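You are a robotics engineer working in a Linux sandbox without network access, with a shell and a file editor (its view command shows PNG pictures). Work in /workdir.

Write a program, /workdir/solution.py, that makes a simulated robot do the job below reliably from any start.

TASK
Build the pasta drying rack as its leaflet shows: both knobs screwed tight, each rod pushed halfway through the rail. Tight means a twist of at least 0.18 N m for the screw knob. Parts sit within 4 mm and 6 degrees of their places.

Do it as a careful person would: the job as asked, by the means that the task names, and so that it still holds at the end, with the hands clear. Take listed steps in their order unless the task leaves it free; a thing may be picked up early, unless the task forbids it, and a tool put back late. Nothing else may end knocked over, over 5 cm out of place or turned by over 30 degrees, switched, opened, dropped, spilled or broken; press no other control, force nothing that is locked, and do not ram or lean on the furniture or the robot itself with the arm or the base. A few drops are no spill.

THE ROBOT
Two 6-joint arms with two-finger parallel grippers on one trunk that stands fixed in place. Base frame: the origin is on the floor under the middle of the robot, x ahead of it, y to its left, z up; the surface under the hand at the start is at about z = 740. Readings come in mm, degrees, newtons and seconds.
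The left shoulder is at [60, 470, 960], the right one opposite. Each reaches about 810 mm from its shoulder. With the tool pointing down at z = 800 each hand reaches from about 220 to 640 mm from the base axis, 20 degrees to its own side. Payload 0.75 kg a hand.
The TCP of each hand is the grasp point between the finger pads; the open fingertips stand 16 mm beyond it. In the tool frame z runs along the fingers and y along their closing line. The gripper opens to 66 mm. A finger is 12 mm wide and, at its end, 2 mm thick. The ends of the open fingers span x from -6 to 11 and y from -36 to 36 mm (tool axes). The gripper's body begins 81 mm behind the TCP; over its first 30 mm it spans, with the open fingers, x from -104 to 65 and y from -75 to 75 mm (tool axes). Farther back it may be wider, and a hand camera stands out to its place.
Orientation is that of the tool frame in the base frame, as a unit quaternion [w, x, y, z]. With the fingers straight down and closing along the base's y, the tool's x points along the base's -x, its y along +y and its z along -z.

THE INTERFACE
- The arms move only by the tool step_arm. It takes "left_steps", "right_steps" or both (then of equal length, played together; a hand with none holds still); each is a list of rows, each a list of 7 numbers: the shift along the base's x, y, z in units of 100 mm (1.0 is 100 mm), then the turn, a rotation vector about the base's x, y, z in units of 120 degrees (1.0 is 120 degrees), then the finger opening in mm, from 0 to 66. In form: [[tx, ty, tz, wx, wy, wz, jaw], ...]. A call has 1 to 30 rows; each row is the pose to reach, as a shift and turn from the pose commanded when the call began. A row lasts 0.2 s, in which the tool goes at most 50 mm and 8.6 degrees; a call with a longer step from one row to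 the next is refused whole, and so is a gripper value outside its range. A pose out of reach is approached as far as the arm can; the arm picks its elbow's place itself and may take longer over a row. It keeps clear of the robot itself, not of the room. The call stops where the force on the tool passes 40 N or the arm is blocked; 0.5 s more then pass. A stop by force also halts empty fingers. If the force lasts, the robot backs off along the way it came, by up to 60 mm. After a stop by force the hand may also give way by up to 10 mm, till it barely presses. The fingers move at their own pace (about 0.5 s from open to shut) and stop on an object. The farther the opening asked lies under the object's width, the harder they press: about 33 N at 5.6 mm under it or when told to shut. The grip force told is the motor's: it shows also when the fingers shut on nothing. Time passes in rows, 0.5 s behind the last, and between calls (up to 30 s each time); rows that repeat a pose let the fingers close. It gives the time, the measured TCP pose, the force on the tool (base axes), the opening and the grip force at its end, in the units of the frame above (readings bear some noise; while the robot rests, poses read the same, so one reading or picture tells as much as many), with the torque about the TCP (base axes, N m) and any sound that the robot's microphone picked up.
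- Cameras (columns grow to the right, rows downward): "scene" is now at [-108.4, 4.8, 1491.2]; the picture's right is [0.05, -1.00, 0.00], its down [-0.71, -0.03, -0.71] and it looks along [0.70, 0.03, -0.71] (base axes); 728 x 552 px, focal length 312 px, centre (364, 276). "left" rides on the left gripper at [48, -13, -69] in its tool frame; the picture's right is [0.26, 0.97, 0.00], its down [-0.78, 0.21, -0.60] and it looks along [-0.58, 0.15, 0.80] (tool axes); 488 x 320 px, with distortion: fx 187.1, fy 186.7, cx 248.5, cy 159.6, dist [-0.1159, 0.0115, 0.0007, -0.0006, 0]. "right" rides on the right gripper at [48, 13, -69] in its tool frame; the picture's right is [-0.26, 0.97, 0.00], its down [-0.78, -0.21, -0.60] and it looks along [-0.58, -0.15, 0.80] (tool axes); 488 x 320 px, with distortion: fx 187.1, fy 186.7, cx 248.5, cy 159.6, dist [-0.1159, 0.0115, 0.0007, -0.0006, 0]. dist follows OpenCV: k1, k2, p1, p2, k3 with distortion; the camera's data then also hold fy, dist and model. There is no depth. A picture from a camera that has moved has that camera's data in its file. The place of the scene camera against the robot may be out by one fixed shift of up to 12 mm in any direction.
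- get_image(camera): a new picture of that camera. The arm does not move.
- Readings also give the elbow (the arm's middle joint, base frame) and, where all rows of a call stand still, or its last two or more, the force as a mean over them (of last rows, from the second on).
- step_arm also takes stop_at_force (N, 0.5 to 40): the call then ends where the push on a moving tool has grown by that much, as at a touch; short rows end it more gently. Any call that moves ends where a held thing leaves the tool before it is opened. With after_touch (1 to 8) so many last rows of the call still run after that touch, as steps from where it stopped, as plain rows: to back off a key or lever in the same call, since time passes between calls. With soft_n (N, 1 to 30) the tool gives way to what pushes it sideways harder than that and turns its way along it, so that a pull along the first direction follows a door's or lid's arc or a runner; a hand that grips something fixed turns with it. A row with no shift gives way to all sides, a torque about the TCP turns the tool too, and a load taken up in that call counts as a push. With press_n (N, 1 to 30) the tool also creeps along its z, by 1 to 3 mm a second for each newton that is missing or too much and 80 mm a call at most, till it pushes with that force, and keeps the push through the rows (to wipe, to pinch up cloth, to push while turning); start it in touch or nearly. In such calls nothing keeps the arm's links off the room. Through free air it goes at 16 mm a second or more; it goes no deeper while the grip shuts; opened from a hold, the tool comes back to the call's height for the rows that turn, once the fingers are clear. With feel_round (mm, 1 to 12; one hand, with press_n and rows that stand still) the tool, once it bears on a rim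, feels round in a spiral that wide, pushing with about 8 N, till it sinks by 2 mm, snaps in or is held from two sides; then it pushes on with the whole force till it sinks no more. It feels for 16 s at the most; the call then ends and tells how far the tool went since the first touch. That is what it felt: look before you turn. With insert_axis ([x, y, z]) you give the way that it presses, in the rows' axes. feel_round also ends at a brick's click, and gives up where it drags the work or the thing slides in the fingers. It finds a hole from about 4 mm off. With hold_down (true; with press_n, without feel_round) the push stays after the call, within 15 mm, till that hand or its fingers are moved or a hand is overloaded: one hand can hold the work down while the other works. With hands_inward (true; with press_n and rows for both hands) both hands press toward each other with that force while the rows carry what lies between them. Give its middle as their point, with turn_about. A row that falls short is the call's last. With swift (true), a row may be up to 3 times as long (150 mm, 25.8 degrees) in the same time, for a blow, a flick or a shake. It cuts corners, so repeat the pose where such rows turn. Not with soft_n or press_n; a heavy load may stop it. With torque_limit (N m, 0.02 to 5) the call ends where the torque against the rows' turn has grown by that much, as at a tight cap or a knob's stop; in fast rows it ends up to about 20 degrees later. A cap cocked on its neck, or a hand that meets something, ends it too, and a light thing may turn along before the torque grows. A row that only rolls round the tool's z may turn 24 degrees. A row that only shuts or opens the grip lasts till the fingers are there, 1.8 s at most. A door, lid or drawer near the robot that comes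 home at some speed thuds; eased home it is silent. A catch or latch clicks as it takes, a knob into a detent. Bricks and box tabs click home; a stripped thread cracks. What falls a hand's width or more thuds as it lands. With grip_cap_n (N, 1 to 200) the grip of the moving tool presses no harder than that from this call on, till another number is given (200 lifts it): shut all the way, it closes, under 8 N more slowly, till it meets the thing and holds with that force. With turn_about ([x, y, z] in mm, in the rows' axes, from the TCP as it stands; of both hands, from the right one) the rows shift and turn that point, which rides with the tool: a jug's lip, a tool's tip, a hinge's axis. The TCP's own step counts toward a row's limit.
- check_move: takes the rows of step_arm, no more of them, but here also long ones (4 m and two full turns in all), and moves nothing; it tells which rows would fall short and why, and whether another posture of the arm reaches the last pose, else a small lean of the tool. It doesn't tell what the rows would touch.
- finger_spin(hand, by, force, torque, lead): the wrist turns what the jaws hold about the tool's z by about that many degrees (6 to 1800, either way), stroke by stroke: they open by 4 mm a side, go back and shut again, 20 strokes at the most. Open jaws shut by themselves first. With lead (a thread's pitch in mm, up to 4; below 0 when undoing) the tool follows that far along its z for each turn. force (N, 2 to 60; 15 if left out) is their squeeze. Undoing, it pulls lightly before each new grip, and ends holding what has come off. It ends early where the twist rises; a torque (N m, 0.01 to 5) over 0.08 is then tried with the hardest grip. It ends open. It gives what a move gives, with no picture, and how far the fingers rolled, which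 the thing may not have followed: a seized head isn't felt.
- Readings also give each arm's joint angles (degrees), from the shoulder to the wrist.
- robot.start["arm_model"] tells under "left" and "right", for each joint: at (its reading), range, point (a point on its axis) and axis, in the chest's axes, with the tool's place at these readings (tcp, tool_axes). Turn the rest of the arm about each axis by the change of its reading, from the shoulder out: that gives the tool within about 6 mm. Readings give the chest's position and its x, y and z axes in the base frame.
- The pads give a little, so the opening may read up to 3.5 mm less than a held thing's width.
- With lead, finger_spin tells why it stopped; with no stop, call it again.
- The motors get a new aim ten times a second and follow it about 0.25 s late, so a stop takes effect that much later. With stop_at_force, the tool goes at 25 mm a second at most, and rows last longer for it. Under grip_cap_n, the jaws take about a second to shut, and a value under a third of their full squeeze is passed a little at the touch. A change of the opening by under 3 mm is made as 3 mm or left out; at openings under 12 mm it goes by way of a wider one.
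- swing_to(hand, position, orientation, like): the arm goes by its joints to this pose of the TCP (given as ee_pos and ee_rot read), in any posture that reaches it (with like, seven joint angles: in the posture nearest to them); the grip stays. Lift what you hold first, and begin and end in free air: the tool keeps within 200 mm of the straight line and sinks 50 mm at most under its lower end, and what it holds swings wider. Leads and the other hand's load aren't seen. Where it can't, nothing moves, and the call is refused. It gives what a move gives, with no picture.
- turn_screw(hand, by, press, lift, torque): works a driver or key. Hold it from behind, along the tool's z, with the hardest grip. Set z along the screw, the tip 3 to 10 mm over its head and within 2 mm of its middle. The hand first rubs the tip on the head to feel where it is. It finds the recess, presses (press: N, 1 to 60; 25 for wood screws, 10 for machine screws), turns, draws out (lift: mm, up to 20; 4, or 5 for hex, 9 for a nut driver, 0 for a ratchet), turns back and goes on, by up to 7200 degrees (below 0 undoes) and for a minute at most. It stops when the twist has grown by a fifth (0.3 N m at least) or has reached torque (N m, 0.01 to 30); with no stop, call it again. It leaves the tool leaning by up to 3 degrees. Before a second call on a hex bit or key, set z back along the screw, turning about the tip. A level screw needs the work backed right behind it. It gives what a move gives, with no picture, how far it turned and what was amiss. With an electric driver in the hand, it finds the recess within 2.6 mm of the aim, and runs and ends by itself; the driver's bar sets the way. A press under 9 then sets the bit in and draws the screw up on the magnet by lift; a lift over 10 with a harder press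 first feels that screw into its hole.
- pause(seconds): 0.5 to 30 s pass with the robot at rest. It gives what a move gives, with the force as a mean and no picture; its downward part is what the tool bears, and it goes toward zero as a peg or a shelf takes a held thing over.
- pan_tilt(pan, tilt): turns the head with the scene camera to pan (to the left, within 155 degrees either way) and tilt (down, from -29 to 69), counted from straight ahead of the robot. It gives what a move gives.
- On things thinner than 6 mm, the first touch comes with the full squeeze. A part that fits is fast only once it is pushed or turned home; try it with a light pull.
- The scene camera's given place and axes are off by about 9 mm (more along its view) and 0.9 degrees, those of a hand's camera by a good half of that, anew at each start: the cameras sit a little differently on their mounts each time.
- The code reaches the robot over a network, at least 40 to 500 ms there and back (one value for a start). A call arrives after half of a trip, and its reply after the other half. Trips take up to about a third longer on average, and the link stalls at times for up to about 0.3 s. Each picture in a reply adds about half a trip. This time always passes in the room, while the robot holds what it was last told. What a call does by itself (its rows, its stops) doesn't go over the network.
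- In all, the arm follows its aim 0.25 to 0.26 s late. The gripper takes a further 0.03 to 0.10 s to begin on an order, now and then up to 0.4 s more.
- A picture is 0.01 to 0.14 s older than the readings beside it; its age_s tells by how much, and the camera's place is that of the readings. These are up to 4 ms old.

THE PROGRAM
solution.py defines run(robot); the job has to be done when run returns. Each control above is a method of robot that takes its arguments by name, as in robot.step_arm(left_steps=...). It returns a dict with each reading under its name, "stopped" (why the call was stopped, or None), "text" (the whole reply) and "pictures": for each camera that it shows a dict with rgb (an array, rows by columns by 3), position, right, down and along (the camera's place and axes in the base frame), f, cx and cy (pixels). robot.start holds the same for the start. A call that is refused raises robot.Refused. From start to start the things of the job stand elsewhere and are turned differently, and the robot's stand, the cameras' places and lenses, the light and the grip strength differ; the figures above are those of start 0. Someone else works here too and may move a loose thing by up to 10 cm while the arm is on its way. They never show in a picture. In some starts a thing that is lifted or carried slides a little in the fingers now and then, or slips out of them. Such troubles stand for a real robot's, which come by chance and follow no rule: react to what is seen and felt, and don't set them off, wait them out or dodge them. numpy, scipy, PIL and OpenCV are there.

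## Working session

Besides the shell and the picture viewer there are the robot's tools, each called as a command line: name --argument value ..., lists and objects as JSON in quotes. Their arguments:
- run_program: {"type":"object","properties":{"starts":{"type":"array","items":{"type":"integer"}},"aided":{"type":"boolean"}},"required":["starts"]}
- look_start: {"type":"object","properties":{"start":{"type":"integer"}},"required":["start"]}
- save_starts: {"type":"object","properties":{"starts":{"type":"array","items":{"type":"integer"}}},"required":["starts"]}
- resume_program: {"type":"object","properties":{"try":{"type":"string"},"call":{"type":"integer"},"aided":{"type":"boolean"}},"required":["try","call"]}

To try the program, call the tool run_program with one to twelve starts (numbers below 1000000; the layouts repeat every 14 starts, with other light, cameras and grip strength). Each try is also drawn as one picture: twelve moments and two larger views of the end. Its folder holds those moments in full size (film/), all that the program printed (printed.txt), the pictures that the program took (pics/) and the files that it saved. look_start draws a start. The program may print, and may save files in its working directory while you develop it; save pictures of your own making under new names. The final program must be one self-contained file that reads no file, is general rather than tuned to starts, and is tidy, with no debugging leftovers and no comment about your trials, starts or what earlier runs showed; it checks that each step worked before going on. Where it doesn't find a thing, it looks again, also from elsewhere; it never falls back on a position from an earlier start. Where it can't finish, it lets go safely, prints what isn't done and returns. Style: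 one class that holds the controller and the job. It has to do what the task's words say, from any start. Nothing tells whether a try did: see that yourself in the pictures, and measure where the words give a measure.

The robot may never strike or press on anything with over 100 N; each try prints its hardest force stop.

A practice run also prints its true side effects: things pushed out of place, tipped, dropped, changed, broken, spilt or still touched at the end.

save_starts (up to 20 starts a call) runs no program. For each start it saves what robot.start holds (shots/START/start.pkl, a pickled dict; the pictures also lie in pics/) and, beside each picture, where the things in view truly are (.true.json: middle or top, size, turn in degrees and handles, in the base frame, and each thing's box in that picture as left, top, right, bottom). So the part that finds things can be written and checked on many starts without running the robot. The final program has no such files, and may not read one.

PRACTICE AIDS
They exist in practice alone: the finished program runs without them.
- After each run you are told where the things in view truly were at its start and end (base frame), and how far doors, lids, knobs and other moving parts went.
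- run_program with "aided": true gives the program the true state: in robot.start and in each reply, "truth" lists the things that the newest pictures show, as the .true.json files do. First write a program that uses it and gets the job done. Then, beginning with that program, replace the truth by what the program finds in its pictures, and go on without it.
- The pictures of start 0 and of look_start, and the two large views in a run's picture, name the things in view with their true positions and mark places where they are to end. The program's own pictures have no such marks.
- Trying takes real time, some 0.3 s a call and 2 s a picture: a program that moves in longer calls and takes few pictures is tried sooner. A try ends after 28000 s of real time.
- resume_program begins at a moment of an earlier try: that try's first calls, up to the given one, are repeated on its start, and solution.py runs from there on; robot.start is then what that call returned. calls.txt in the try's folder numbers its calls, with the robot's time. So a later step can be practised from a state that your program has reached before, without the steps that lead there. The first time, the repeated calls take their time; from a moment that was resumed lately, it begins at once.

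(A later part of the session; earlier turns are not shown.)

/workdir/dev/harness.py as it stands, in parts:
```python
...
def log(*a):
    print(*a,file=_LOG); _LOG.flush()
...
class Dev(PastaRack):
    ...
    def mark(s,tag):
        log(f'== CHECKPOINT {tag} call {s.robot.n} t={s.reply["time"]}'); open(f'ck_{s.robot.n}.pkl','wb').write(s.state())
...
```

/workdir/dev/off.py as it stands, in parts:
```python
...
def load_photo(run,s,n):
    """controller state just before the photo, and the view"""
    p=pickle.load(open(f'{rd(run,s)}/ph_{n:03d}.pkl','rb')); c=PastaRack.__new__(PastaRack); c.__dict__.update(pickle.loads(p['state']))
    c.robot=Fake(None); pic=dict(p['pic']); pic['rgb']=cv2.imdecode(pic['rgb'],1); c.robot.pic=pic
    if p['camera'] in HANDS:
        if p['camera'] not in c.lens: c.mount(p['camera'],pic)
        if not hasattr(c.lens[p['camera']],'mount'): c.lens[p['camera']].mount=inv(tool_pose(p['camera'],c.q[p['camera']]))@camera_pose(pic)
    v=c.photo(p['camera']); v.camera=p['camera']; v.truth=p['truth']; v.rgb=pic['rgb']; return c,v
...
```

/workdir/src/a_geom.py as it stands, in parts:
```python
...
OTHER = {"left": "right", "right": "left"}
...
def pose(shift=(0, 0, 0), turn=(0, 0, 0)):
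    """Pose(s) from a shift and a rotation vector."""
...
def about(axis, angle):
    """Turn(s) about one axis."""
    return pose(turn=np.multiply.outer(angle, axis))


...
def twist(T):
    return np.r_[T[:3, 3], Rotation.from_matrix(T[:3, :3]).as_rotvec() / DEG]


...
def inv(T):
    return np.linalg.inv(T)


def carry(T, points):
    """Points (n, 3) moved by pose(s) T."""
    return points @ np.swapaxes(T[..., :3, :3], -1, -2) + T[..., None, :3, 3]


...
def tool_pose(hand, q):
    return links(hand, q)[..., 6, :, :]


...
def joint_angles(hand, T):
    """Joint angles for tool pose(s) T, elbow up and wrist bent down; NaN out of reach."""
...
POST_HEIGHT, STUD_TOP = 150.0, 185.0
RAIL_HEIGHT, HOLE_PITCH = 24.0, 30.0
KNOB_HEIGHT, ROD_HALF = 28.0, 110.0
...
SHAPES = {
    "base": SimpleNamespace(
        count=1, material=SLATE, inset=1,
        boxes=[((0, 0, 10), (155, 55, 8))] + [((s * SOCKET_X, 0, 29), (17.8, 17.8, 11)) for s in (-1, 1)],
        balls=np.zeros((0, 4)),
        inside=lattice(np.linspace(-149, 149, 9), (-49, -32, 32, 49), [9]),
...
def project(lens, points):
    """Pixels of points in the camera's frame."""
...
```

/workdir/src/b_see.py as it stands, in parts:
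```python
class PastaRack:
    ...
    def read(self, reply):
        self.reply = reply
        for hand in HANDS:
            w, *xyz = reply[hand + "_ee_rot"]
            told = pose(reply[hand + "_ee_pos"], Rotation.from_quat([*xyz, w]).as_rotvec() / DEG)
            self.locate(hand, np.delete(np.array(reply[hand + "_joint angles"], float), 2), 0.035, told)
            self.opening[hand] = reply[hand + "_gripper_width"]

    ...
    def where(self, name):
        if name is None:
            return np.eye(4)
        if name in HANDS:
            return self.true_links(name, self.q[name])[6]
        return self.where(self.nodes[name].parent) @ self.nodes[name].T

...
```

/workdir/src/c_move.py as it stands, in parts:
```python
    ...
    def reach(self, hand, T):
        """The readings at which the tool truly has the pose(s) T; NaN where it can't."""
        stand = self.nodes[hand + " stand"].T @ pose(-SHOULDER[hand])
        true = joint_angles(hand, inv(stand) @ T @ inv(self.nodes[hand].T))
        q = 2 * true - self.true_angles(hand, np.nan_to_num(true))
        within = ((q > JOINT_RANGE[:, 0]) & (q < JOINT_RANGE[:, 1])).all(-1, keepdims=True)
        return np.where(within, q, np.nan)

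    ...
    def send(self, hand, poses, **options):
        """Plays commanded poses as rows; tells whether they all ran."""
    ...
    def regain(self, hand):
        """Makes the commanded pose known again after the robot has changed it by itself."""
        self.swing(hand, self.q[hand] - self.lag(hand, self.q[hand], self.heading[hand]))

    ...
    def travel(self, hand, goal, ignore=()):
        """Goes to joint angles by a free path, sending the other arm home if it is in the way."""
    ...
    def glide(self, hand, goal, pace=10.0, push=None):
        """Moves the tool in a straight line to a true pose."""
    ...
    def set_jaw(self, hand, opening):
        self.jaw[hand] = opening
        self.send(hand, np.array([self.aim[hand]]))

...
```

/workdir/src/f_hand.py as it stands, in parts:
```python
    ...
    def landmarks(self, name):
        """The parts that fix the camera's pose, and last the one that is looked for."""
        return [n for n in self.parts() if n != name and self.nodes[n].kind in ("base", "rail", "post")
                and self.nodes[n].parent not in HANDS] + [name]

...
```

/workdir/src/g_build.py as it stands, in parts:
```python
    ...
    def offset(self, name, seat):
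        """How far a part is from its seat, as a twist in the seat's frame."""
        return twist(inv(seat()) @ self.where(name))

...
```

```bash
cd /workdir && cat src/f_hand.py src/g_build.py src/z_run.py; cat dev/harness.py dev/build.py dev/e1.py dev/e3.py dev/e4.py
```

```text
    # ------------------------------------------------------------ handling parts

    def choose(self, name, hands, hold, places, stand_off, place_costs=0.0):
        """The best hand, grip and place for taking a part to one of these places, or None."""
        options, tools = [], self.where(name) @ hold.grips
        for hand in hands:
            pick = 1 + tools[:, 2, 2] + sum(self.strain(hand, tools @ pose(-back * Z), hold.opening) for back in (0, 40))
            good = [k for k in np.argsort(pick)[:30] if pick[k] < np.inf]
            ends = places[:, None] @ hold.grips[good]
            total = pick[good] + np.reshape(place_costs, (-1, 1))
            total = total + sum(self.strain(hand, T, hold.opening, [name]) for T in (ends, pose(stand_off) @ ends))
            if np.isfinite(total).any():
                place, k = np.unravel_index(total.argmin(), total.shape)
                options.append(SimpleNamespace(cost=total.min(), name=name, hand=hand, hold=hold,
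                                               grip=hold.grips[good[k]], place=place))
        return min(options, key=lambda option: option.cost, default=None)

    def loosen(self, name, covariance):
        slot = self.nodes[name].slot
        self.P[slot, slot] += covariance

    def landmarks(self, name):
        """The parts that fix the camera's pose, and last the one that is looked for."""
        return [n for n in self.parts() if n != name and self.nodes[n].kind in ("base", "rail", "post")
                and self.nodes[n].parent not in HANDS] + [name]

    def sight(self, hand, name, slack):
        """Looks at a loose part, which may have been shifted by about so much."""
        play = self.resting(self.where(name), slack, spin=slack * (3 if name.startswith("post") else 1))
        if not self.look(hand, self.landmarks(name), {name: play}).fits[name].seen:
            raise Setback(f"the {name} is not where it was")

    def take(self, plan):
        """Closes the hand on a part, after two looks at it from near by."""
        name, hand = plan.name, plan.hand

        def goal(back):
            return self.where(name) @ plan.grip @ pose(-back * Z)

        self.jaw[hand] = OPEN
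        hovers = np.array([goal(back) for back in (80, 60, 40)])
        self.travel(hand, self.reach(hand, hovers[(self.strain(hand, hovers, OPEN) + [0, 1, 2]).argmin()]))
        self.sight(hand, name, 3)
        self.jaw[hand] = plan.hold.opening
        self.glide(hand, goal(32), 20)
        self.sight(hand, name, 2)
        self.glide(hand, goal(16))
        self.settle(hand, goal(16), (1.2, 1.2, 4))
        if not self.glide(hand, goal(0), 6):
            raise Setback(f"the hand met something on its way to the {name}")
        self.settle(hand, goal(0), (1.5, 1.5, 2))
        self.set_jaw(hand, 0)
        if abs(self.opening[hand] - plan.hold.width + 1) > 4:
            self.let_go(hand, plan.hold.opening)
            raise Setback(f"the hand missed the {name}")
        return plan.grip @ nudge(twist(inv(goal(0)) @ self.where(hand)) * [1, 0, 1, 0, 1, 0])

    def fetch(self, plan):
        """Takes a part and lifts it."""
        grip = self.take(plan)
        self.add(plan.name, plan.hand, inv(grip), np.zeros(6), self.nodes[plan.name].kind)
        self.loosen(plan.name, self.slip(plan.name, 1.5))
        self.glide(plan.hand, pose(15 * Z) @ self.where(plan.hand), 6)
        self.glide(plan.hand, pose(35 * Z) @ self.where(plan.hand), 15)
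        self.check_grip(plan.name)

    def slip(self, name, size):
        """Covariance of a part's slip between the pads."""
        A = adjoint(inv(self.nodes[name].T) @ pose(PAD))
        return A @ np.diag(np.square(np.array([1, 0.3, 1, 0.6, 1.5, 0.6]) * size)) @ A.T

    def check_grip(self, name):
        """Sees how a part now sits in the hand."""
        node = self.nodes[name]
        seen = self.look(node.parent, self.landmarks(name), {name: self.slip(name, 2.5)}).fits[name].seen
        if self.opening[node.parent] < 2.5 or not (seen or node.kind == "knob"):
            raise Setback(f"the {name} has slipped")

    def let_go(self, hand, opening, back=45):
        self.set_jaw(hand, opening)
        self.glide(hand, self.where(hand) @ pose(-20 * Z), 7)
        self.glide(hand, self.where(hand) @ pose((20 - back) * Z), 15)

    def set_down(self, plan, place):
        """Stands the held part on the table."""
        name, hand = plan.name, plan.hand

        def goal(height):
            return pose(height * Z) @ place @ inv(self.nodes[name].T)

        self.travel(hand, self.reach(hand, goal(45)))
        self.check_grip(name)
        self.glide(hand, goal(10))
        self.glide(hand, goal(-1.5), 4, push=-1.0 * Z)
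        T = pose([*self.where(name)[:2, 3] - place[:2, 3], 0]) @ place
        self.add(name, None, T, self.resting(T, 2), self.nodes[name].kind)
        self.let_go(hand, plan.hold.opening, 60)
        self.sight(hand, name, 1)

    def relocate(self, name, wish):
        """Moves a part to a free spot of the table; wish gives a cost for each place."""
        shape, room = SHAPES[self.nodes[name].kind], self.room([name])
        spots = self.rng.uniform([240, -300, TABLE], [620, 350, TABLE], (1500, 3))
        places = pose(spots, self.rng.uniform(-180, 180, (1500, 1)) * Z) @ shape.lies[0]
        free = room(carry(places, shape.inside) @ [1, 1j, 0]).min(1)
        places, free = places[free > 35][:250], free[free > 35][:250]
        costs = wish(places) + np.maximum(1 - free / 90, 0) * 2 + np.linalg.norm(places[:, :3, 3] - self.where(name)[:3, 3], axis=1) / 600
        best = np.argsort(costs)[:60]
        plan = self.choose(name, HANDS, shape.holds[-1], places[best], 45 * Z, costs[best])
        if plan is None:
            raise Setback(f"the {name} can't be moved")
        self.fetch(plan)
        self.set_down(plan, places[best[plan.place]])

    def within_reach(self, hands, places):
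        """A cost for places, by how far they lie from the nearest of these hands' best ground."""
        return np.min([((np.linalg.norm(places[:, :2, 3] - SHOULDER[h][:2], axis=1) - 430) / 90)**2 for h in hands], 0)

    def drag(self, end, centres, directions):
        """Drags the base through these poses by one socket; tells whether a hand can do that."""
        hold, options = SHAPES["base"].holds[0], []
        track = pose(np.c_[centres.real, centres.imag, np.full(len(centres), TABLE)], np.outer(np.angle(directions, deg=True), Z))
        grips = pose(end * SOCKET_X * X) @ hold.grips
        for hand in HANDS:
            tools = self.where("base 1") @ grips
            cost = 1 + tools[:, 2, 2] + sum(self.strain(hand, tools @ pose(-back * Z), hold.opening) for back in (0, 40))
            cost = cost + 2 * self.strain(hand, track[:, None] @ grips, hold.opening, ["base 1"]).max(0)
            cost[np.abs(np.diff(self.reach(hand, track[:, None] @ grips), axis=0)).max((0, 2), initial=0) > 40] = np.inf
            options.append(SimpleNamespace(cost=cost.min(), name="base 1", hand=hand, hold=hold, grip=grips[cost.argmin()]))
        plan = min(options, key=lambda option: option.cost)
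        if plan.cost == np.inf:
            return False
        hand, grip = plan.hand, self.take(plan)
        way = np.concatenate([[self.where(hand)], track @ grip])
        path = self.reach(hand, way[1:])
        self.drive(hand, path[~np.isnan(path[:, 0])], 12, push=0 * Z)
        d = twist(self.where(hand) @ inv(grip))
        T = pose([d[0], d[1], TABLE], d[5] * Z)
        self.add("base 1", None, T, self.resting(T, 5), "base")
        self.let_go(hand, hold.opening, 70)
        self.look("scene", self.landmarks("base 1"))
        self.sight(hand, "base 1", 1)
        return True

    def move_base(self):
        """Drags the base to where both arms can work on it; knobs in its way are moved first."""
        knobs = self.parts("knob")
        for _ in range(12):
            plans, bold = self.drag_plans(["base 1"]), self.drag_plans(["base 1"] + knobs)
            if bold[0][0] + 3 < plans[0][0]:
                swept = np.concatenate([(z[:, None] + u[:, None] * np.linspace(-110, 110, 6)).ravel() for _, z, u in bold[0][1]])

                def distance(places):
                    return np.abs(places[:, 0, 3, None] + 1j * places[:, 1, 3, None] - swept).min(1)

                name = min(knobs, key=lambda n: distance(self.where(n)[None])[0])
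                self.relocate(name, lambda places: self.within_reach(HANDS, places) + np.maximum(120 - distance(places), 0))
                continue
            for _, strokes in plans[:40]:
                if not strokes:
                    return
                if self.drag(*strokes[0]):
                    break

    # ------------------------------------------------------------ putting parts together

    def watch(self, hand, points, claimed, way):
        """Posts a hand where its camera shows points from another side than the working hand's does."""
        q, shares = self.viewpoints(hand, points, (130, 240), (20, 65), 25, claimed=claimed)
        if len(q):
            centre = points.mean(0)
            own = unit(self.where(OTHER[hand] + " camera")[:3, 3] - centre)
            sights = (self.true_links(hand, q)[:, 6] @ self.nodes[hand + " camera"].T)[:, :3, 3] - centre
            across = np.abs(unit(sights) @ unit(np.cross(own, way)))
            self.visit(hand, q, 2 * shares + across - np.linalg.norm(sights, axis=1) / 300 - 0.1 * self.effort(q - self.q[hand]))

    def offset(self, name, seat):
        """How far a part is from its seat, as a twist in the seat's frame."""
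        return twist(inv(seat()) @ self.where(name))

    def insert(self, plan, host, seat, way, depth, mouth):
        """Slides the held part along a way (in its seat's frame), by this depth, into its seat."""
        name, hand = plan.name, plan.hand

        def goal(left):
            return seat() @ pose(-left * way) @ inv(self.nodes[name].T)

        def look():
            self.check_grip(name)
            self.look(OTHER[hand], self.landmarks(name), {name: self.slip(name, 1)})
            log("   offset", self.offset(name, seat), "sd", np.sqrt(np.diag(self.doubt(name, host))).round(2).tolist())

        self.travel(hand, self.reach(hand, goal(depth + 30)))
        self.check_grip(name)
        claimed = self.reach(hand, np.array([goal(depth + 30), goal(0), goal(0) @ pose(-45 * Z)]))
        self.watch(OTHER[hand], carry(seat(), mouth), claimed[~np.isnan(claimed[:, 0])], seat()[:3, :3] @ way)
        self.glide(hand, goal(depth + 16))
        look()
        self.glide(hand, goal(depth + 5), 6)
        look()
        self.glide(hand, goal(depth - 6), 3, push=0 * Z)
        look()
        self.glide(hand, goal(-4), 5, push=0 * Z)
        look()
        self.glide(hand, self.where(hand), 5, push=0 * Z)
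        self.add(name, host, self.relative(name, host)[0], [1, 1, 1, 1, 1, 1], self.nodes[name].kind)
        self.let_go(hand, plan.hold.opening, 50)
        self.look(hand, self.landmarks(name))
        self.look(OTHER[hand], self.landmarks(name))
        log("   final", self.offset(name, seat))

    def loose(self, kind):
        return [n for n in self.parts(kind) if self.nodes[n].parent is None]

    def set_post(self):
        base = self.where("base 1")
        taken = [np.sign(self.nodes[n].T[0, 3]) for n in self.parts("post") if self.nodes[n].parent == "base 1"]
        seats = np.concatenate([pose((s * SOCKET_X, 0, SOCKET_FLOOR)) @ turns(Z, 4) for s in (-1, 1) if s not in taken])
        places, depth = base @ seats, COLLAR_TOP - SOCKET_FLOOR
        plans = [self.choose(n, HANDS, SHAPES["post"].holds[0], places, (depth + 30) * Z, -places[:, 1, 3] / 100) for n in self.loose("post")]
        plan = min(filter(None, plans), key=lambda p: p.cost, default=None)
        if plan is None:
            name = min(self.loose("post"), key=lambda n: self.within_reach(HANDS, self.where(n)[None])[0])
            return self.relocate(name, lambda places: self.within_reach(["right"], places))
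        self.fetch(plan)
        self.insert(plan, "base 1", lambda: self.where("base 1") @ seats[plan.place], -Z, depth,
                    lattice((-25, 25), (-25, 25), (depth + 2, depth + 40)))

    def rail_seat(self):
        """Where the rail lies when it is on the studs."""
        base = self.where("base 1")
        a, b = sorted((carry(inv(base) @ self.where(n), np.array([STUD_TOP * Z]))[0] for n in self.parts("post")), key=lambda p: p[0])
        yaw = np.arctan2(b[1] - a[1], b[0] - a[0]) / DEG
        return base @ pose([*(a + b)[:2] / 2, SOCKET_FLOOR + POST_HEIGHT + RAIL_HEIGHT / 2], yaw * Z)

    def set_rail(self):
        depth = STUD_TOP - POST_HEIGHT
        plan = self.choose("rail 1", HANDS, SHAPES["rail"].holds[0], self.rail_seat() @ turns(Z, 2), (depth + 30) * Z)
        self.fetch(plan)
        self.insert(plan, "base 1", lambda: self.rail_seat() @ turns(Z, 2)[plan.place], -Z, depth,
                    lattice((-150, -110, 110, 150), (-25, 25), (-30, depth + 15)))

    def run(self):
        self.wake_up()
        self.survey()


def run(robot):
    PastaRack(robot).run()

# ================= dev harness
import pickle as _pk, time as _time, base64 as _b64, traceback as _tb, copy as _copy
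np.set_printoptions(suppress=True,linewidth=250,precision=1)
_LOG=open('log.txt','w')
def log(*a):
    print(*a,file=_LOG); _LOG.flush()
class _Robot:
    def __init__(s,r): s.r=r; s.n=_CALL0; s.start=r.start; s.Refused=r.Refused; s.truth=None; s.said=set()
    def __getattr__(s,k):
        f=getattr(s.r,k)
        def g(**kw):
            s.n+=1; r=f(**kw)
            if k=='get_image': s.pic=r['pictures'][kw['camera']]; s.truth=r.get('truth')
            else:
                odd=[l for l in r['text'].split('\n') if not l.startswith(('time','left_','right_','chest','head','left joints','right joints'))]
                new=[l for l in odd if l not in s.said or 'so far' not in l]; s.said|=set(odd)
                if new: log(f'   #{s.n} {k} TEXT',new)
            return r
        return g
_SKIP=('robot','photos','moves')
class Dev(PastaRack):
    def state(s): return _pk.dumps({k:({a:b for a,b in v.items() if a not in('pictures','truth')} if k=='reply' else v) for k,v in s.__dict__.items() if k not in _SKIP})
    def mark(s,tag):
        log(f'== CHECKPOINT {tag} call {s.robot.n} t={s.reply["time"]}'); open(f'ck_{s.robot.n}.pkl','wb').write(s.state())
    def photo(s,camera):
        st=s.state(); v=super().photo(camera); v.camera=camera; v.n=s.robot.n
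        pic=dict(s.robot.pic); pic['rgb']=cv2.imencode('.png',pic['rgb'])[1]
        _pk.dump(dict(camera=camera,state=st,pic=pic,truth=s.robot.truth),open(f'ph_{v.n:03d}.pkl','wb')); return v
    def track(s,view,names,play):
        before={n:s.where(n) for n in names}; T0=view.T
        r=super().track(view,names,play); _pk.dump((view.T,view.balls,r),open(f'fit_{view.n:03d}.pkl','wb'))
        log(f' #{view.n} look {view.camera} dcam',twist(inv(T0)@view.T),' '.join(f"{n.replace(' ','')}:{x.matched}/{x.shown}{'w%d'%(100*x.wrong) if x.wrong>.05 else ''}{('M' if x.moved else '') if x.seen else '!'}"+(f"({gap(before[n],s.where(n))[0]:.1f}mm,{gap(before[n],s.where(n))[1]:.1f}d)" if gap(before[n],s.where(n))[0]>.9 or gap(before[n],s.where(n))[1]>.9 and n[0]!='k' else '') for n,x in r.items() if x.shown and (x.seen or x.shown>14)))
        return r
    def drive(s,hand,path,*a,**k):
        q0=s.q[hand]; t0=s.reply['time']; r=super().drive(hand,path,*a,**k); q=s.q[hand]
        e=s.where(hand)[:3,3]-s.true_links(hand,path[-1])[6,:3,3]
        s.moves.append((hand,q0,path[-1],q,joint_angles(hand,s.aim[hand]),s.heading[hand].copy(),k.get('push',a[1] if len(a)>1 else None) is None,np.r_[s.reply[hand+'_wrist_force'],s.reply[hand+'_wrist_torque']]))
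        log(f' #{s.robot.n} drive {hand} t={s.reply["time"]} ({s.reply["time"]-t0:.1f}) at',s.where(hand)[:3,3],'err',e,'dq',q-path[-1],'F',s.reply[hand+'_wrist_force'],'w',s.opening[hand],'' if r else 'STOPPED')
        return r
    def search(s,kind,views,count,lies):
        t=_time.time(); r=super().search(kind,views,count,lies); log(f' search {kind} {len(r)}/{count} in {_time.time()-t:.1f}s',*[twist(T)[[0,1,2,5]] for T in r]); return r
def _wrap(name):
    f=getattr(PastaRack,name)
    def g(s,*a,**k):
        s.mark(name+' '+' '.join(x for x in a if isinstance(x,str))); return f(s,*a,**k)
    setattr(Dev,name,g)
for _n in _MARKS:
    if hasattr(PastaRack,_n): _wrap(_n)
def run(robot):
    t=_time.time(); r=_Robot(robot)
    if _STATE:
        d=Dev.__new__(Dev); d.__dict__.update(_pk.loads(_b64.b64decode(_STATE))); d.robot=r
        for h in HANDS:
            if not hasattr(d.lens[h],'mount'): d.lens[h].mount=inv(tool_pose(h,d.q[h]))@camera_pose(r.get_image(camera=h)['pictures'][h])
    else: d=Dev(r)
    d.moves=[]
    try: _main(d)
    except Exception: log(_tb.format_exc()); print(_tb.format_exc()[-600:])
    d.mark('end'); _pk.dump(d.moves,open('moves.pkl','wb'))
    for n in d.parts(): log(n,twist(d.where(n)))
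    print('real',round(_time.time()-t),'cpu',round(_time.process_time()))
# build.py [exp.py] [checkpoint.pkl]  -> solution.py with dev harness;  build.py final -> clean
import sys,glob,base64,os,re
R=os.path.dirname(os.path.abspath(__file__))+'/..'
src=''.join(open(f).read() for f in sorted(glob.glob(R+'/src/[a-z]_*.py')))
if sys.argv[1:]!=['final']:
    exp=[a for a in sys.argv[1:] if a.endswith('.py')]; ck=[a for a in sys.argv[1:] if a.endswith('.pkl')]
    src+=f"\n_STATE={base64.b64encode(open(ck[0],'rb').read()) if ck else None!r}\n_CALL0={int(re.findall(r'ck_(\d+)',ck[0])[0]) if ck else 0}\n_MARKS='survey move_base drag fetch insert tighten relocate recover verify'.split()\n"
    src+=open(R+'/dev/harness.py').read()+(open(exp[0]).read() if exp else '\ndef _main(d): d.run()\n')
open(R+'/solution.py','w').write(src); compile(src,'s','exec')
def _main(d):
    d.wake_up(); d.survey(); d.move_base()
    for _ in range(4):
        if d.loose('post'): d.mark('set_post'); d.set_post()
    d.mark('set_rail'); d.set_rail()
def _main(d):
    d.go_home('right')
    rail=d.where('rail 1'); n=rail[:3,1]*-np.sign(rail[0,1])
    for k,(x,el) in enumerate(((0,0),(60,-5),(-60,25))):
        pts=carry(rail,lattice((x-40,x,x+40),(0,),(-12,12)))
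        best=None
        for _ in range(4):
            q,sh=d.viewpoints('left',pts+n*16,(105,135),(5,55),8)
            if not len(q): continue
            C=(d.true_links('left',q)[:,6]@d.nodes['left camera'].T)[:,:3,3]; u=unit(C-pts.mean(0))
            sc=sh+5*u@(n*np.cos(el*DEG)+Z*np.sin(el*DEG))
            if best is None or sc.max()>best[1].max(): best=q,sc
        d.visit('left',*best); d.look('left')
        log('cam in rail',(inv(d.where('rail 1'))@d.where('shot'))[:3,3])
    d.go_home('left'); d.mark('knob')
    seats=[(n,pose((0,0,POST_HEIGHT+RAIL_HEIGHT))@T) for n in d.parts('post') for T in turns(Z,12)]
    places=np.array([d.where(n)@T for n,T in seats])
    plan=min(filter(None,[d.choose(n,HANDS,SHAPES['knob'].holds[0],places,41*Z) for n in d.loose('knob')]),key=lambda p:p.cost)
    log(plan.name,plan.hand,plan.cost); host,S=seats[plan.place]; seat=lambda:d.where(host)@S
    d.fetch(plan); name,hand=plan.name,plan.hand; depth=11
    goal=lambda left: seat()@pose(left*Z)@inv(d.nodes[name].T)
    def look():
        d.check_grip(name); d.look(OTHER[hand],d.landmarks(name),{name:d.slip(name,1)})
        log("   offset",d.offset(name,seat),"sd",np.sqrt(np.diag(d.doubt(name,host))).round(2).tolist())
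    d.travel(hand,d.reach(hand,goal(41))); d.check_grip(name)
    claimed=d.reach(hand,np.array([goal(h)@about(Z,a) for h in (0,40) for a in (-120,-60,0,60,120)]))
    d.watch(OTHER[hand],carry(seat(),lattice((-18,18),(-18,18),(3,20))),claimed[~np.isnan(claimed[:,0])],-Z)
    d.glide(hand,goal(depth+14)); look()
    d.glide(hand,goal(depth+4),6); look()
    d.mark('above')
    d.glide(hand,goal(depth-6),3,push=0*Z); look()
    d.mark('touch')
def _main(d):
    hand,name='right','knob 1'; host='post 2'
    seat=lambda:d.where(host)@pose((0,0,POST_HEIGHT+RAIL_HEIGHT))
    def look():
        d.look(OTHER[hand],d.landmarks(name),{name:np.diag([1,1,4,1,1,1e-2])})
        log("   offset",d.offset(name,seat),'tool',twist(inv(seat())@d.where(hand))[:3],'q',d.q[hand],'w',d.opening[hand],d.reply[hand+'_wrist_force'],d.reply[hand+'_wrist_torque'],[(t['centre'],t['yaw']) for t in d.robot.truth if 'knob' in t['name'] and t['centre'][2]>800])
    d.add(name,host,d.relative(name,host)[0],[.5]*6,'knob')
    for k in range(5):
        d.read(d.robot.finger_spin(hand=hand,by=360,force=15,torque=0.25,lead=1.0)); log('t',d.reply['time']); look()
        d.mark('spun')
        if 'twist' in d.reply['text'] and k>1 and d.offset(name,seat)[2]<.7: break
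    log(d.reply['text'],[k for k in d.reply])
```

```bash
cd /workdir && cut -c1-420 runs/014_start0/log.txt | head -70; cat runs/014_start0/calls.txt | tail -14 | cut -c1-200
```

```text
   #187 finger_spin TEXT ['fingers rolled: 305.0', 'strokes: 5']
t 322.7
 #188 look left dcam [-0.   0.1 -0.2  0.  -0.  -0. ] base1:16/16 rail1:57/68 post2:59/61 knob1:49/62
   offset [  -0.2   -0.3    5.1    0.3   -0.3 -150. ] tool [-0.7  1.6 38.5] q [ 52.4  20.5  79.   -0.8  81.  147.8] w 66.1 [1.2, 2.3, 3.0] [-0.07, 0.06, 0.05] [([337.0, -111.0, 951.0], 116.0)]
== CHECKPOINT spun call 188 t=322.7
   #189 finger_spin TEXT ['fingers rolled: 97.0', 'strokes: 4', 'stopped: the arm has no room for the strokes']
t 366.1
 #190 look left dcam [ 0.1  0.1 -0.1  0.   0.  -0. ] base1:16/16 rail1:59/69 post2:58/61 knob1:32/47
   offset [  -0.1   -0.3    5.     0.4   -0.3 -150. ] tool [-0.6 -0.3 40.5] q [ 52.3  20.5  78.6  -0.2  81.7 147.2] w 29.6 [1.5, 0.7, 0.0] [0.02, 0.04, 0.03] [([337.0, -111.0, 951.0], 21.0)]
== CHECKPOINT spun call 190 t=366.1
   #191 finger_spin TEXT ['fingers rolled: 360.0', 'strokes: 3']
t 395.9
 #192 look left dcam [ 0.   0.  -0.1  0.   0.  -0. ] base1:17/17 rail1:56/68 post2:57/61 knob1:39/55M(1.2mm,0.4d)
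   offset [  -0.2   -0.1    3.9   -0.2   -0.5 -150. ] tool [ 0.5  0.7 40.2] q [ 52.1  20.4  78.9  -0.1  81.6 146.2] w 45.5 [-0.5, -1.7, -1.2] [0.07, -0.18, 0.03] [([337.0, -111.0, 950.0], 22.0)]
== CHECKPOINT spun call 192 t=395.9
   #193 finger_spin TEXT ['fingers rolled: 224.0', 'strokes: 4']
t 459.2
 #194 look left dcam [ 0.1  0.  -0.  -0.   0.1 -0. ] base1:17/17 rail1:56/68 post2:56/61 knob1:51/63
   offset [  -0.2   -0.2    3.6   -0.5   -0.5 -150. ] tool [ 1.3  1.3 37.1] q [ 51.6  20.5  79.4   0.7  81.  146.3] w 65.5 [2.1, 3.5, 2.0] [-0.15, 0.1, 0.01] [([337.0, -111.0, 949.0], 161.0)]
== CHECKPOINT spun call 194 t=459.2
   #195 finger_spin TEXT ['fingers rolled: 360.0', 'strokes: 6']
t 522.9
 #196 look left dcam [ 0.1 -0.1 -0.1  0.   0.  -0. ] base1:17/17 rail1:57/68 post2:61/62 knob1:39/57M(1.7mm,0.4d)
   offset [   0.4   -0.5    2.    -0.5    0.  -150. ] tool [ 2.7  0.1 36.2] q [ 51.8  20.3  79.8   0.5  81.  143.6] w 47.0 [1.7, 0.7, -0.8] [-0.04, 0.09, 0.03] [([337.0, -112.0, 948.0], 166.0)]
== CHECKPOINT spun call 196 t=522.9
time: 522.9
left_ee_pos: [244.3, -8.1, 1011.1]
left_ee_rot: [0.383, 0.37, 0.823, -0.195]
left_wrist_force: [0.2, -0.8, -0.3]
left_mean force: [-0.2, -0.29, 0.08]
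left_wrist_torque: [0.01, 0.03, -0.02]
left_gripper_width: 55.7
left_finger_force: 0.0
left_joint angles: [76.3, 6.0, 0.0, 106.6, -46.5, 27.0, 62.4]
left_elbow: [81.1, 382.0, 1252.0]
right_ee_pos: [337.8, -114.6, 968.1]
right_ee_rot: [-0.002, 0.719, 0.695, -0.01]
right_wrist_force: [1.7, 0.7, -0.8]
right_mean force: [1.15, 1.44, 0.5]
right_wrist_torque: [-0.04, 0.09, 0.03]
right_gripper_width: 47.0
right_finger_force: 0.0
right_joint angles: [51.8, 20.3, 0.0, 79.8, 0.5, 81.0, 143.6]
right_elbow: [159.1, -344.1, 1221.1]
chest position: [-0.0, -0.0, 960.0]
chest axes: [[1.0, 0.0, 0.0], [0.0, 1.0, 0.0], [0.0, 0.0, 1.0]]
head pan, tilt: [4.0, 49.9]
fingers rolled: 360.0
strokes: 6 ['stopped', 'text', 'time', 'left_ee_pos', 'left_ee_rot', 'left_wrist_force', 'left_mean force', 'left_wrist_torque', 'left_gripper_width', 'left_finger_force', 'left_joint angles', 'left_elbow', 'right_ee_pos', 'right_ee_rot', 'right_wrist_force', 'right_mean force', 'right_wrist_torque', 'right_gripper_width', 'right_finger_force', 'right_joint angles', 'right_elbow', 'chest position', 'chest axes', 'hea
== CHECKPOINT end call 196 t=522.9
base 1 [354.1  18.9 740.    0.    0.   81.2]
rail 1 [354.5  18.6 920.5   0.2  -0.1 -98.6]
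post 1 [373.7 147.9 757.7  -0.1  -0.  170.9]
post 2 [ 334.4 -109.4  757.9    0.     0.1  -98.7]
rod 1 [ 503.5  344.   758.1   -0.3   -0.  -169.5]
rod 2 [ 497.2  373.6  758.2   -0.1   -0.  -169.6]
rod 3 [493.3 403.7 758.1  -0.    0.3  10.3]
rod 4 [ 484.4  432.2  758.1   -0.5   -0.  -170.3]
rod 5 [480.5 461.5 758.   -0.    0.   10.2]
rod 6 [ 474.9  491.4  758.    -0.    -0.  -169.8]
rod 7 [469.1 519.3 757.6  -0.    0.1  10.4]
knob 1 [ 333.9 -109.9  933.9    0.4   -0.4  111.3]
knob 2 [584.1  82.6 740.    0.   -0.  -34.9]
183 244.9 s get_image
184 246.5 s step_arm
185 246.6 s get_image
186 247.0 s get_image
187 322.7 s finger_spin
188 322.8 s get_image
189 366.1 s finger_spin
190 366.2 s get_image
191 395.9 s finger_spin
192 395.9 s get_image
193 459.2 s finger_spin
194 459.3 s get_image
195 522.9 s finger_spin
196 523.0 s get_image
```

```bash
cd /workdir && ls runs/014_start0 runs/014_start0/film | head -60; cat dev/off.py dev/v.py dev/crop.py dev/lg.sh
```

```text
runs/014_start0:
calls.txt
ck_188.pkl
ck_190.pkl
ck_192.pkl
ck_194.pkl
ck_196.pkl
film
film.png
fit_188.pkl
fit_190.pkl
fit_192.pkl
fit_194.pkl
fit_196.pkl
log.txt
moves.pkl
ph_188.pkl
ph_190.pkl
ph_192.pkl
ph_194.pkl
ph_196.pkl
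pics
printed.txt
solution.py

runs/014_start0/film:
00_203s.png
01_214s.png
02_226s.png
03_226s.png
04_241s.png
05_323s.png
06_366s.png
07_396s.png
08_459s.png
09_459s.png
10_523s.png
11_523s.png
# offline helpers
import pickle, json, glob, time, os
D=os.path.dirname(os.path.abspath(__file__))
exec(''.join(open(f).read() for f in sorted(glob.glob(D+'/../src/[a-z]_*.py'))))
np.set_printoptions(suppress=True,linewidth=220,precision=2)
class Fake:
    def __init__(s,start): s.start=start
    def get_image(s,camera): return {'pictures':{camera:s.pic}}
def start_of(s): return pickle.load(open(f'{D}/../shots/{s}/start.pkl','rb'))
KIND={'slate base':'base','square post':'post','drilled rail':'rail','screw knob':'knob','drying rod':'rod'}
def truth_parts(things):
    out=[]
    for t in things:
        k=KIND.get(t['name'])
        if not k: continue
        c=t['centre']; z={'rail':752,'rod':758}.get(k,740)
        out.append((k,pose([c[0],c[1],z],[0,0,t['yaw']+(90 if k=='rod' else 0)])))
    return out
def truth_of(s): return truth_parts(json.load(open(f'{D}/../shots/{s%14}/pics/000_scene.true.json'))['things'])
def overlay(view,res,z=2,balls=False):
    im=np.clip(view.image*200,0,255).astype(np.uint8); im=cv2.resize(im,None,fx=z,fy=z,interpolation=cv2.INTER_CUBIC)
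    for f in res.values():
        if not f.shown: continue
        for uv,g,b in zip(f.uv,f.good,getattr(f,'bad',~f.good)): cv2.circle(im,tuple(int(v) for v in (uv+.5)*z),1,((0,255,0) if getattr(f,'seen',1) else (0,200,255)) if g else (255,0,0) if b else (255,255,0),-1)
    if balls:
        P=carry(inv(view.T),view.balls[:,:3])
        for p,r in zip(P,view.balls[:,3]):
            if p[2]<=r*.5: continue
            u=unit(p); a=unit(np.cross(u,[0,1,0.01])); b=np.cross(u,a); d=np.linalg.norm(p)
            if d<=r: continue
            t=np.linspace(0,2*np.pi,40)[:,None]; c=u*np.sqrt(d*d-r*r)+r*(np.cos(t)*a+np.sin(t)*b)
            ok=c[:,2]>.3*np.linalg.norm(c,axis=1)
            if ok.sum()>2: cv2.polylines(im,[((project(view.lens,c[ok])+.5)*z).astype(np.int32)],False,(0,150,255),1)
    return im
def grid(ims,cols,path):
    from PIL import Image
    h=max(i.shape[0] for i in ims);w=max(i.shape[1] for i in ims)
    W=np.zeros((h*((len(ims)+cols-1)//cols),w*cols,3),np.uint8)
    for k,i in enumerate(ims): W[k//cols*h:k//cols*h+i.shape[0],k%cols*w:k%cols*w+i.shape[1]]=i
    Image.fromarray(W).save(path)
def world(s):
    c=PastaRack(Fake(start_of(s)))
    for h in HANDS: c.mount(h,c.robot.start['pictures'][h]); c.q[h]=HOME.copy()
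    cnt={}
    for k,T in truth_of(s):
        cnt[k]=cnt.get(k,0)+1; c.add(f'{k} {cnt[k]}',None,T,[.5]*6,k)
    c.place_rest()
    return c
def load_state(path):
    c=PastaRack.__new__(PastaRack); c.__dict__.update(pickle.load(open(path,'rb'))); return c
def rd(run,s): return f'{D}/../runs/{run:03d}_start{s}'
def load_photo(run,s,n):
    """controller state just before the photo, and the view"""
    p=pickle.load(open(f'{rd(run,s)}/ph_{n:03d}.pkl','rb')); c=PastaRack.__new__(PastaRack); c.__dict__.update(pickle.loads(p['state']))
    c.robot=Fake(None); pic=dict(p['pic']); pic['rgb']=cv2.imdecode(pic['rgb'],1); c.robot.pic=pic
    if p['camera'] in HANDS:
        if p['camera'] not in c.lens: c.mount(p['camera'],pic)
        if not hasattr(c.lens[p['camera']],'mount'): c.lens[p['camera']].mount=inv(tool_pose(p['camera'],c.q[p['camera']]))@camera_pose(pic)
    v=c.photo(p['camera']); v.camera=p['camera']; v.truth=p['truth']; v.rgb=pic['rgb']; return c,v
def photos(run,s): return sorted(int(f[-7:-4]) for f in glob.glob(rd(run,s)+'/ph_*.pkl'))
def scatter(series,title,w=320,h=300):
    im=np.full((h,w,3),255,np.uint8); xs=np.concatenate([s[0] for s in series]); ys=np.concatenate([s[1] for s in series])
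    (x0,x1),(y0,y1)=np.percentile(xs,[0,100])+[-1e-6,1e-6],np.percentile(ys,[0.5,99.5])+[-1e-6,1e-6]
    fx=lambda x:int(35+(x-x0)/(x1-x0)*(w-45)); fy=lambda y:int(h-20-(y-y0)/(y1-y0)*(h-45))
    for lo,hi,ax in ((x0,x1,0),(y0,y1,1)):
        st=min(s for s in (.01,.02,.05,.1,.2,.5,1,2,5,10,20,50,100,200,1e9) if (hi-lo)/s<7)
        for t in np.arange(np.ceil(lo/st)*st,hi,st):
            if ax: cv2.line(im,(35,fy(t)),(w,fy(t)),(210,)*3); cv2.putText(im,f'{t:.3g}' if abs(t)>1e-9 else '0',(0,fy(t)+4),0,.38,(0,0,0))
            else: cv2.line(im,(fx(t),20),(fx(t),h-20),(210,)*3); cv2.putText(im,f'{t:.3g}' if abs(t)>1e-9 else '0',(fx(t)-10,h-5),0,.38,(0,0,0))
    for x,y,c in series:
        for a,b in zip(x,y): cv2.circle(im,(fx(a),fy(b)),2,c,-1)
    cv2.putText(im,title,(60,14),0,.45,(0,0,0)); return im
# v.py cols zoom run:start:n[,n..] ...   -> m.png (logged fits)
import sys
from off import *
ims=[]
for a in sys.argv[3:]:
    r,s,ns=a.split(':')
    for n in ns.split(','):
        c,v=load_photo(int(r),int(s),int(n)); f=f'{rd(int(r),int(s))}/fit_{int(n):03d}.pkl'
        res=pickle.load(open(f,'rb'))[2] if os.path.exists(f) else {}
        im=overlay(v,res,int(sys.argv[2])); cv2.putText(im,f'{s}:{n}',(5,20),0,.6,(255,0,0),2); ims.append(im)
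grid(ims,int(sys.argv[1]),D+'/m.png')
# crop.py cols zoom gamma run:start:n:x0:y0:x1:y1[:o] ...  -> m.png
import sys
from off import *
ims=[]; z=int(sys.argv[2]); g=float(sys.argv[3])
for a in sys.argv[4:]:
    a=a.split(':'); r,s,n,x0,y0,x1,y1=map(int,a[:7])
    c,v=load_photo(r,s,n); f=f'{rd(r,s)}/fit_{n:03d}.pkl'
    res=pickle.load(open(f,'rb'))[2] if len(a)>7 else {}
    v.image=np.maximum(v.image,0)**g
    im=overlay(v,res,z)[y0*z:y1*z,x0*z:x1*z].copy(); cv2.putText(im,f'{s}:{n}',(5,20),0,.6,(255,0,0),2); ims.append(im)
grid(ims,int(sys.argv[1]),D+'/m.png')
#!/bin/bash
# lg.sh run start from_call [to_call]
f=/workdir/runs/$(printf %03d $1)_start$2/log.txt
awk -v a=${3:-0} -v b=${4:-99999} '{ if (match($0,/#[0-9]+/)) n=substr($0,RSTART+1,RLENGTH-1)+0; if (n>=a && n<=b) print }' $f | grep -v '^\(rod\|post\|rail\|knob\|base\) [0-9] \[' | grep -v '^    \|^  File' | sed 's/  */ /g; s/\[ /[/g; s/ \]/]/g; s/-0\. /0 /g; s/\. / /g; s/\.\]/]/g'
```

```bash
cd /workdir && sed -i 's/RAIL_HEIGHT, HOLE_PITCH = 24.0, 30.0/RAIL_HEIGHT, HOLE_PITCH = 24.0, 32.0/' src/a_geom.py && cat > dev/e5.py <<'EOF'
def _main(d):
    hand,name='right','knob 1'; host='post 2'
    seat=lambda:d.where(host)@pose((0,0,POST_HEIGHT+RAIL_HEIGHT))
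    def rd(tag): log(tag,'t',d.reply['time'],'tool',twist(inv(seat())@d.where(hand))[:3],'q6',d.q[hand][5].round(2),'aim6',joint_angles(hand,d.aim[hand])[5].round(2),'w',d.opening[hand],d.reply[hand+'_finger_force'],d.reply[hand+'_wrist_force'],d.reply[hand+'_wrist_torque'],d.reply['stopped'])
    def look():
        d.look(OTHER[hand],d.landmarks(name),{name:np.diag([1,1,4,1,1,1e-2])})
        log("   offset",d.offset(name,seat),[(t['centre'],t['yaw']) for t in d.robot.truth if ('knob' in t['name'] and t['centre'][2]>800) or 'base' in t['name']])
    def roll(angle,step=23.5,**o):
        n=int(np.ceil(abs(angle)/step)); a=np.r_[np.arange(1,n+1)/n*angle,angle]
        rows=np.c_[np.zeros((n+1,3)),np.outer(a,d.aim[hand][:3,2])/120,np.full(n+1,d.jaw[hand])]
        d.read(d.robot.step_arm(**{hand+'_steps':rows.tolist()},**o)); d.aim[hand]=d.aim[hand]@about(Z,angle)
    d.jaw[hand]=50; d.aim[hand]=tool_pose(hand,d.q[hand])
    d.send(hand,pose(np.outer([10,20,30,40],Z))@d.aim[hand]); d.regain(hand); rd('up')
    grips=seat()@pose(1*Z)@SHAPES['knob'].holds[0].grips
    q=d.reach(hand,grips); k=np.nanargmin(np.abs(q[:,5]+150)); log(q[k])
    d.travel(hand,d.reach(hand,pose(35*Z)@grips[k])); d.glide(hand,pose(15*Z)@grips[k]); d.glide(hand,grips[k],6); rd('at'); look()
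    for s in range(4):
        d.jaw[hand]=0; d.send(hand,d.aim[hand][None],grip_cap_n=10); rd('shut')
        for j in range(4):
            roll(75); rd(' roll')
            if abs(d.reply[hand+'_wrist_torque'][2])>.45: break
        look()
        d.set_jaw(hand,44); rd('open'); 
        d.mark('stroke')
        if j<3: break
        roll(-300); rd('back')
EOF
python3 dev/build.py dev/e5.py runs/014_start0/ck_196.pkl
```

```text
(no output)
```

resume_program --try "014_start0" --call 196 --aided true

```text
start 0: the program ran to its end; ended at 594 s after 39 calls; force stops 0; side effects: none; picture: runs/015_start0/film.png
truly, at the start (base frame, mm): slate base middle [381.0, 98.0, 760.0], turned 124.0 degrees; square post middle [473.0, -149.0, 832.0], turned -120.0 degrees; square post middle [626.0, -43.0, 832.0], turned -69.0 degrees; drilled rail middle [549.0, -213.0, 752.0], turned -179.0 degrees; drying rod middle [476.0, 519.0, 758.0], turned -80.0 degrees; drying rod middle [481.0, 489.0, 758.0], turned -80.0 degrees; drying rod middle [487.0, 460.0, 758.0], turned -80.0 degrees; drying rod middle [492.0, 430.0, 758.0], turned -80.0 degrees; drying rod middle [497.0, 401.0, 758.0], turned -80.0 degrees; drying rod middle [502.0, 371.0, 758.0], turned -80.0 degrees; drying rod middle [508.0, 342.0, 758.0], turned -80.0 degrees; screw knob middle [580.0, -296.0, 754.0], turned -12.0 degrees; screw knob middle [588.0, 80.0, 754.0], turned 60.0 degrees; icing nozzle middle [457.0, -525.0, 760.0], turned -90.0 degrees; cookie press caddy middle [500.0, -720.0, 754.0], turned -90.0 degrees; icing nozzle middle [445.0, -470.0, 760.0], turned -90.0 degrees
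truly, at the end (base frame, mm): slate base middle [360.0, 15.0, 760.0], turned 80.0 degrees; square post middle [383.0, 144.0, 850.0], turned -10.0 degrees; square post middle [337.0, -112.0, 850.0], turned -102.0 degrees; drilled rail middle [360.0, 16.0, 920.0], turned -100.0 degrees; drying rod middle [476.0, 519.0, 758.0], turned -80.0 degrees; drying rod middle [481.0, 489.0, 758.0], turned -80.0 degrees; drying rod middle [487.0, 460.0, 758.0], turned -80.0 degrees; drying rod middle [492.0, 430.0, 758.0], turned -80.0 degrees; drying rod middle [497.0, 401.0, 758.0], turned -80.0 degrees; drying rod middle [502.0, 371.0, 758.0], turned -80.0 degrees; drying rod middle [508.0, 342.0, 758.0], turned -80.0 degrees; screw knob middle [337.0, -112.0, 946.0], turned 44.0 degrees; screw knob middle [588.0, 80.0, 754.0], turned 60.0 degrees; icing nozzle middle [445.0, -360.0, 760.0], turned -90.0 degrees; icing nozzle middle [457.0, -415.0, 760.0], turned -90.0 degrees; icing nozzle middle [445.0, -470.0, 760.0], turned -90.0 degrees
real 109 cpu 1
```

```bash
cd /workdir && dev/lg.sh 15 0 | cut -c1-260
```

```text
up t 525.3 tool [1.6 0.6 66.4] q6 143.62 aim6 143.55 w 49.9 0.1 [2.1, 1.4, 3.5] [-0.1, 0.14, 0.01] None
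[52.5 20.3 80.7 -0.8 79.3 -152.2]
 #200 drive right t=537.8 (12.5) at [334.5 -108.9 997.7] err [0 0.7 -1.3] dq [0 0.2 0 0.1 -0.1 0.1] F [-0.3, -1.7, 2.1] w 49.9 
 #201 drive right t=539.0 (1.2) at [333.4 -109.6 979.7] err [-1 0.1 0.7] dq [0.1 -0.1 -0.1 0.1 0.2 0] F [1.3, 1.3, 4.0] w 49.9 
 #202 drive right t=540.4 (1.4) at [334 -108.7 964.1] err [-0.5 0.9 0.1] dq [0.1 0.1 -0.2 0.1 0.1 0.1] F [0.4, 0.7, 3.9] w 49.9 
at t 540.4 tool [-0.9 -0.6 32.1] q6 -152.18 aim6 -152.37 w 49.9 0.2 [0.4, 0.7, 3.9] [-0.13, 0.11, -0.02] None
 #203 look left dcam [0 -0.1 0 0 0 -0] base1:17/17 rail1:58/68 post2:59/62 knob1:28/42
 offset [0.4 -0.4 1.9 -0.4 -0.1 -150] [([357.0, 17.0, 760.0], 81.0), ([337.0, -112.0, 948.0], 166.0)]
shut t 542.7 tool [-0.7 0.2 29.5] q6 -152.19 aim6 -152.37 w 30.7 9.1 [3.0, 3.6, 8.2] [-0.1, 0.1, 0.01] None
 roll t 544.3 tool [0.1 0.2 29.4] q6 -77.79 aim6 -77.37 w 30.7 8.8 [-1.0, -1.1, 3.8] [0.09, 0.01, 0.01] None
 roll t 545.9 tool [1 -0.5 29.3] q6 -2.71 aim6 -2.37 w 30.7 8.9 [-2.4, -3.6, -0.1] [0.03, 0.02, 0.07] None
 roll t 547.5 tool [0.5 -0.6 29.1] q6 72.11 aim6 72.63 w 30.7 9.2 [-1.7, -1.4, 0.6] [0.1, -0.07, 0.08] None
 roll t 549.1 tool [0.1 -0.6 29.1] q6 147.03 aim6 147.63 w 30.7 8.9 [-1.2, -1.5, 0.7] [0.09, -0.06, 0.07] None
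 #209 look left dcam [0.1 0 0 0 0 -0] base1:17/17 rail1:60/69 post2:59/62 knob1:15/33
 offset [0.4 -0.5 1.7 -0.2 -0.6 -150] [([357.0, 17.0, 760.0], 81.0), ([336.0, -112.0, 947.0], -133.0)]
open t 550.4 tool [0.1 -0.5 29] q6 147.4 aim6 147.63 w 43.8 0.1 [-0.9, -1.7, 1.2] [-0.01, -0.02, 0.02] None
== CHECKPOINT stroke call 210 t=550.4
back t 553.8 tool [0.5 0.2 28.9] q6 -152.07 aim6 -152.37 w 43.8 0.1 [-2.7, -3.3, -1.0] [-0.06, 0.1, -0.04] None
shut t 555.6 tool [0.5 0.2 28.8] q6 -152.3 aim6 -152.37 w 30.7 9.0 [-0.8, -2.1, 1.6] [0.01, 0.02, 0.0] None
 roll t 557.2 tool [0 0.2 28.4] q6 -77.88 aim6 -77.37 w 30.7 9.1 [-0.3, -0.4, 1.6] [0.08, -0.03, 0.04] None
 roll t 558.8 tool [0.1 -0.3 28.3] q6 -2.58 aim6 -2.37 w 30.7 9.3 [-3.2, -5.0, -0.5] [0.19, -0.11, 0.05] None
 roll t 560.4 tool [-0.1 -0.4 28.2] q6 72.13 aim6 72.63 w 30.7 9.1 [-1.3, -2.1, -0.4] [0.16, -0.14, 0.06] None
 roll t 562.0 tool [0.1 -0.6 28] q6 147.2 aim6 147.63 w 30.7 9.7 [-4.0, -4.5, 0.1] [0.18, -0.12, 0.05] None
 #217 look left dcam [0 0 0 0 0 -0] base1:17/17 rail1:59/69 post2:61/62 knob1:13/31
 offset [0.4 -0.5 1.5 0 -0.9 -150] [([357.0, 17.0, 760.0], 81.0), ([337.0, -112.0, 947.0], -72.0)]
open t 563.4 tool [0.1 -0.6 28] q6 147.5 aim6 147.63 w 43.8 0.0 [-2.1, -3.6, -1.5] [0.15, -0.08, 0.03] None
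== CHECKPOINT stroke call 218 t=563.4
back t 567.0 tool [0.4 0.2 27.4] q6 -151.89 aim6 -152.37 w 43.8 0.1 [-1.3, -1.1, 0.7] [0.01, 0.06, -0.04] None
shut t 568.6 tool [0.4 0.2 27.4] q6 -152.3 aim6 -152.37 w 30.7 9.3 [-2.1, -3.3, -0.6] [0.14, -0.07, -0.04] None
 roll t 570.2 tool [0.4 0.1 27.2] q6 -77.88 aim6 -77.37 w 30.7 8.8 [-3.6, -4.9, -0.6] [0.23, -0.12, 0.06] None
 roll t 571.8 tool [0.9 -0.5 27.1] q6 -2.89 aim6 -2.37 w 30.7 8.4 [-4.2, -5.1, -0.7] [0.18, -0.1, 0.03] None
 roll t 573.4 tool [0.2 -0.3 26.9] q6 72.0 aim6 72.63 w 30.7 8.6 [0.2, 2.0, 2.5] [-0.22, 0.09, 0.06] None
 roll t 575.0 tool [0 -0.3 26.5] q6 146.73 aim6 147.63 w 30.7 9.1 [-1.1, 0.5, -0.1] [0.16, -0.12, 0.12] None
 #225 look left dcam [0 -0.1 0 0 0 -0] base1:17/17 rail1:60/69 post2:61/62 knob1:11/30!
 offset [0.4 -0.5 1.5 0 -0.9 -150] [([357.0, 17.0, 760.0], 81.0), ([337.0, -111.0, 946.0], 47.0)]
open t 576.3 tool [0.4 -0.5 26.6] q6 147.11 aim6 147.63 w 43.8 0.1 [-1.6, -0.9, -1.6] [0.13, -0.06, 0.03] None
== CHECKPOINT stroke call 226 t=576.3
back t 579.7 tool [0.4 -0.1 26.5] q6 -152.3 aim6 -152.37 w 43.8 0.0 [0.9, 2.2, 2.5] [-0.18, 0.07, -0.02] None
shut t 581.3 tool [0.6 -0.2 25.9] q6 -152.3 aim6 -152.37 w 30.7 9.0 [-3.8, -4.8, -0.1] [0.2, -0.12, 0.0] None
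 roll t 582.9 tool [0.2 -0.5 25.8] q6 -78.29 aim6 -77.37 w 30.7 9.5 [-1.3, -1.3, -0.7] [0.01, 0.09, 0.09] None
 roll t 584.5 tool [0.8 -0.3 26.1] q6 -2.89 aim6 -2.37 w 30.7 9.0 [1.2, 1.7, 2.2] [-0.11, 0.11, 0.11] None
 roll t 586.8 tool [0.6 -1.8 26.5] q6 72.29 aim6 72.63 w 29.0 9.3 [-3.6, -3.9, 0.5] [-0.07, 0.03, 0.07] None
 #232 step_arm TEXT ['stopped in row 4 (right hand): the held thing left the tool; the commanded pose is now the measured one']
 roll t 589.0 tool [-6.5 -1.1 28] q6 143.13 aim6 147.63 w 0.0 0.9 [2.9, 4.6, 0.4] [-0.12, 0.09, 0.0] stopped in row 4 (right hand): the held thing left the tool; the commanded pose is now the measured one
 #233 look left dcam [0 -0.1 -0.1 0 0 -0] base1:18/18 rail1:1/69w39! post2:15/62w30! knob1:7/28!
 offset [0.3 -0.6 1.5 0 -0.9 -150] [([360.0, 15.0, 760.0], 80.0), ([336.0, -125.0, 947.0], 45.0)]
open t 590.4 tool [-5.4 -2.7 28] q6 143.02 aim6 147.63 w 43.5 0.2 [-1.1, -0.7, -1.5] [0.15, -0.15, -0.02] None
== CHECKPOINT stroke call 234 t=590.4
back t 593.9 tool [-4.2 -1.2 23.9] q6 -155.7 aim6 -152.37 w 43.5 0.0 [2.7, 1.9, 0.2] [-0.14, 0.03, -0.02] None
== CHECKPOINT end call 235 t=593.9
```

```bash
cd /workdir/dev && python3 v.py 2 1 15:0:203,209,225,233 && python3 - <<'EOF'
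from off import *
for n in (203,225):
    c,v=load_photo(15,0,n); p=project(v.lens,carry(inv(v.T)@c.where('knob 1'),np.array([[0,0,14.]])))[0]; print(p)
EOF
```

```text
[227.44 118.21]
[227.56 117.85]
```

```bash
cd /workdir/dev && python3 crop.py 4 4 0.6 15:0:203:178:60:278:170 15:0:209:178:60:278:170 15:0:225:178:60:278:170 15:0:233:178:60:278:170 15:0:203:178:60:278:170:o 15:0:209:178:60:278:170:o 15:0:225:178:60:278:170:o 15:0:233:178:60:278:170:o
```

```text
(no output)
```

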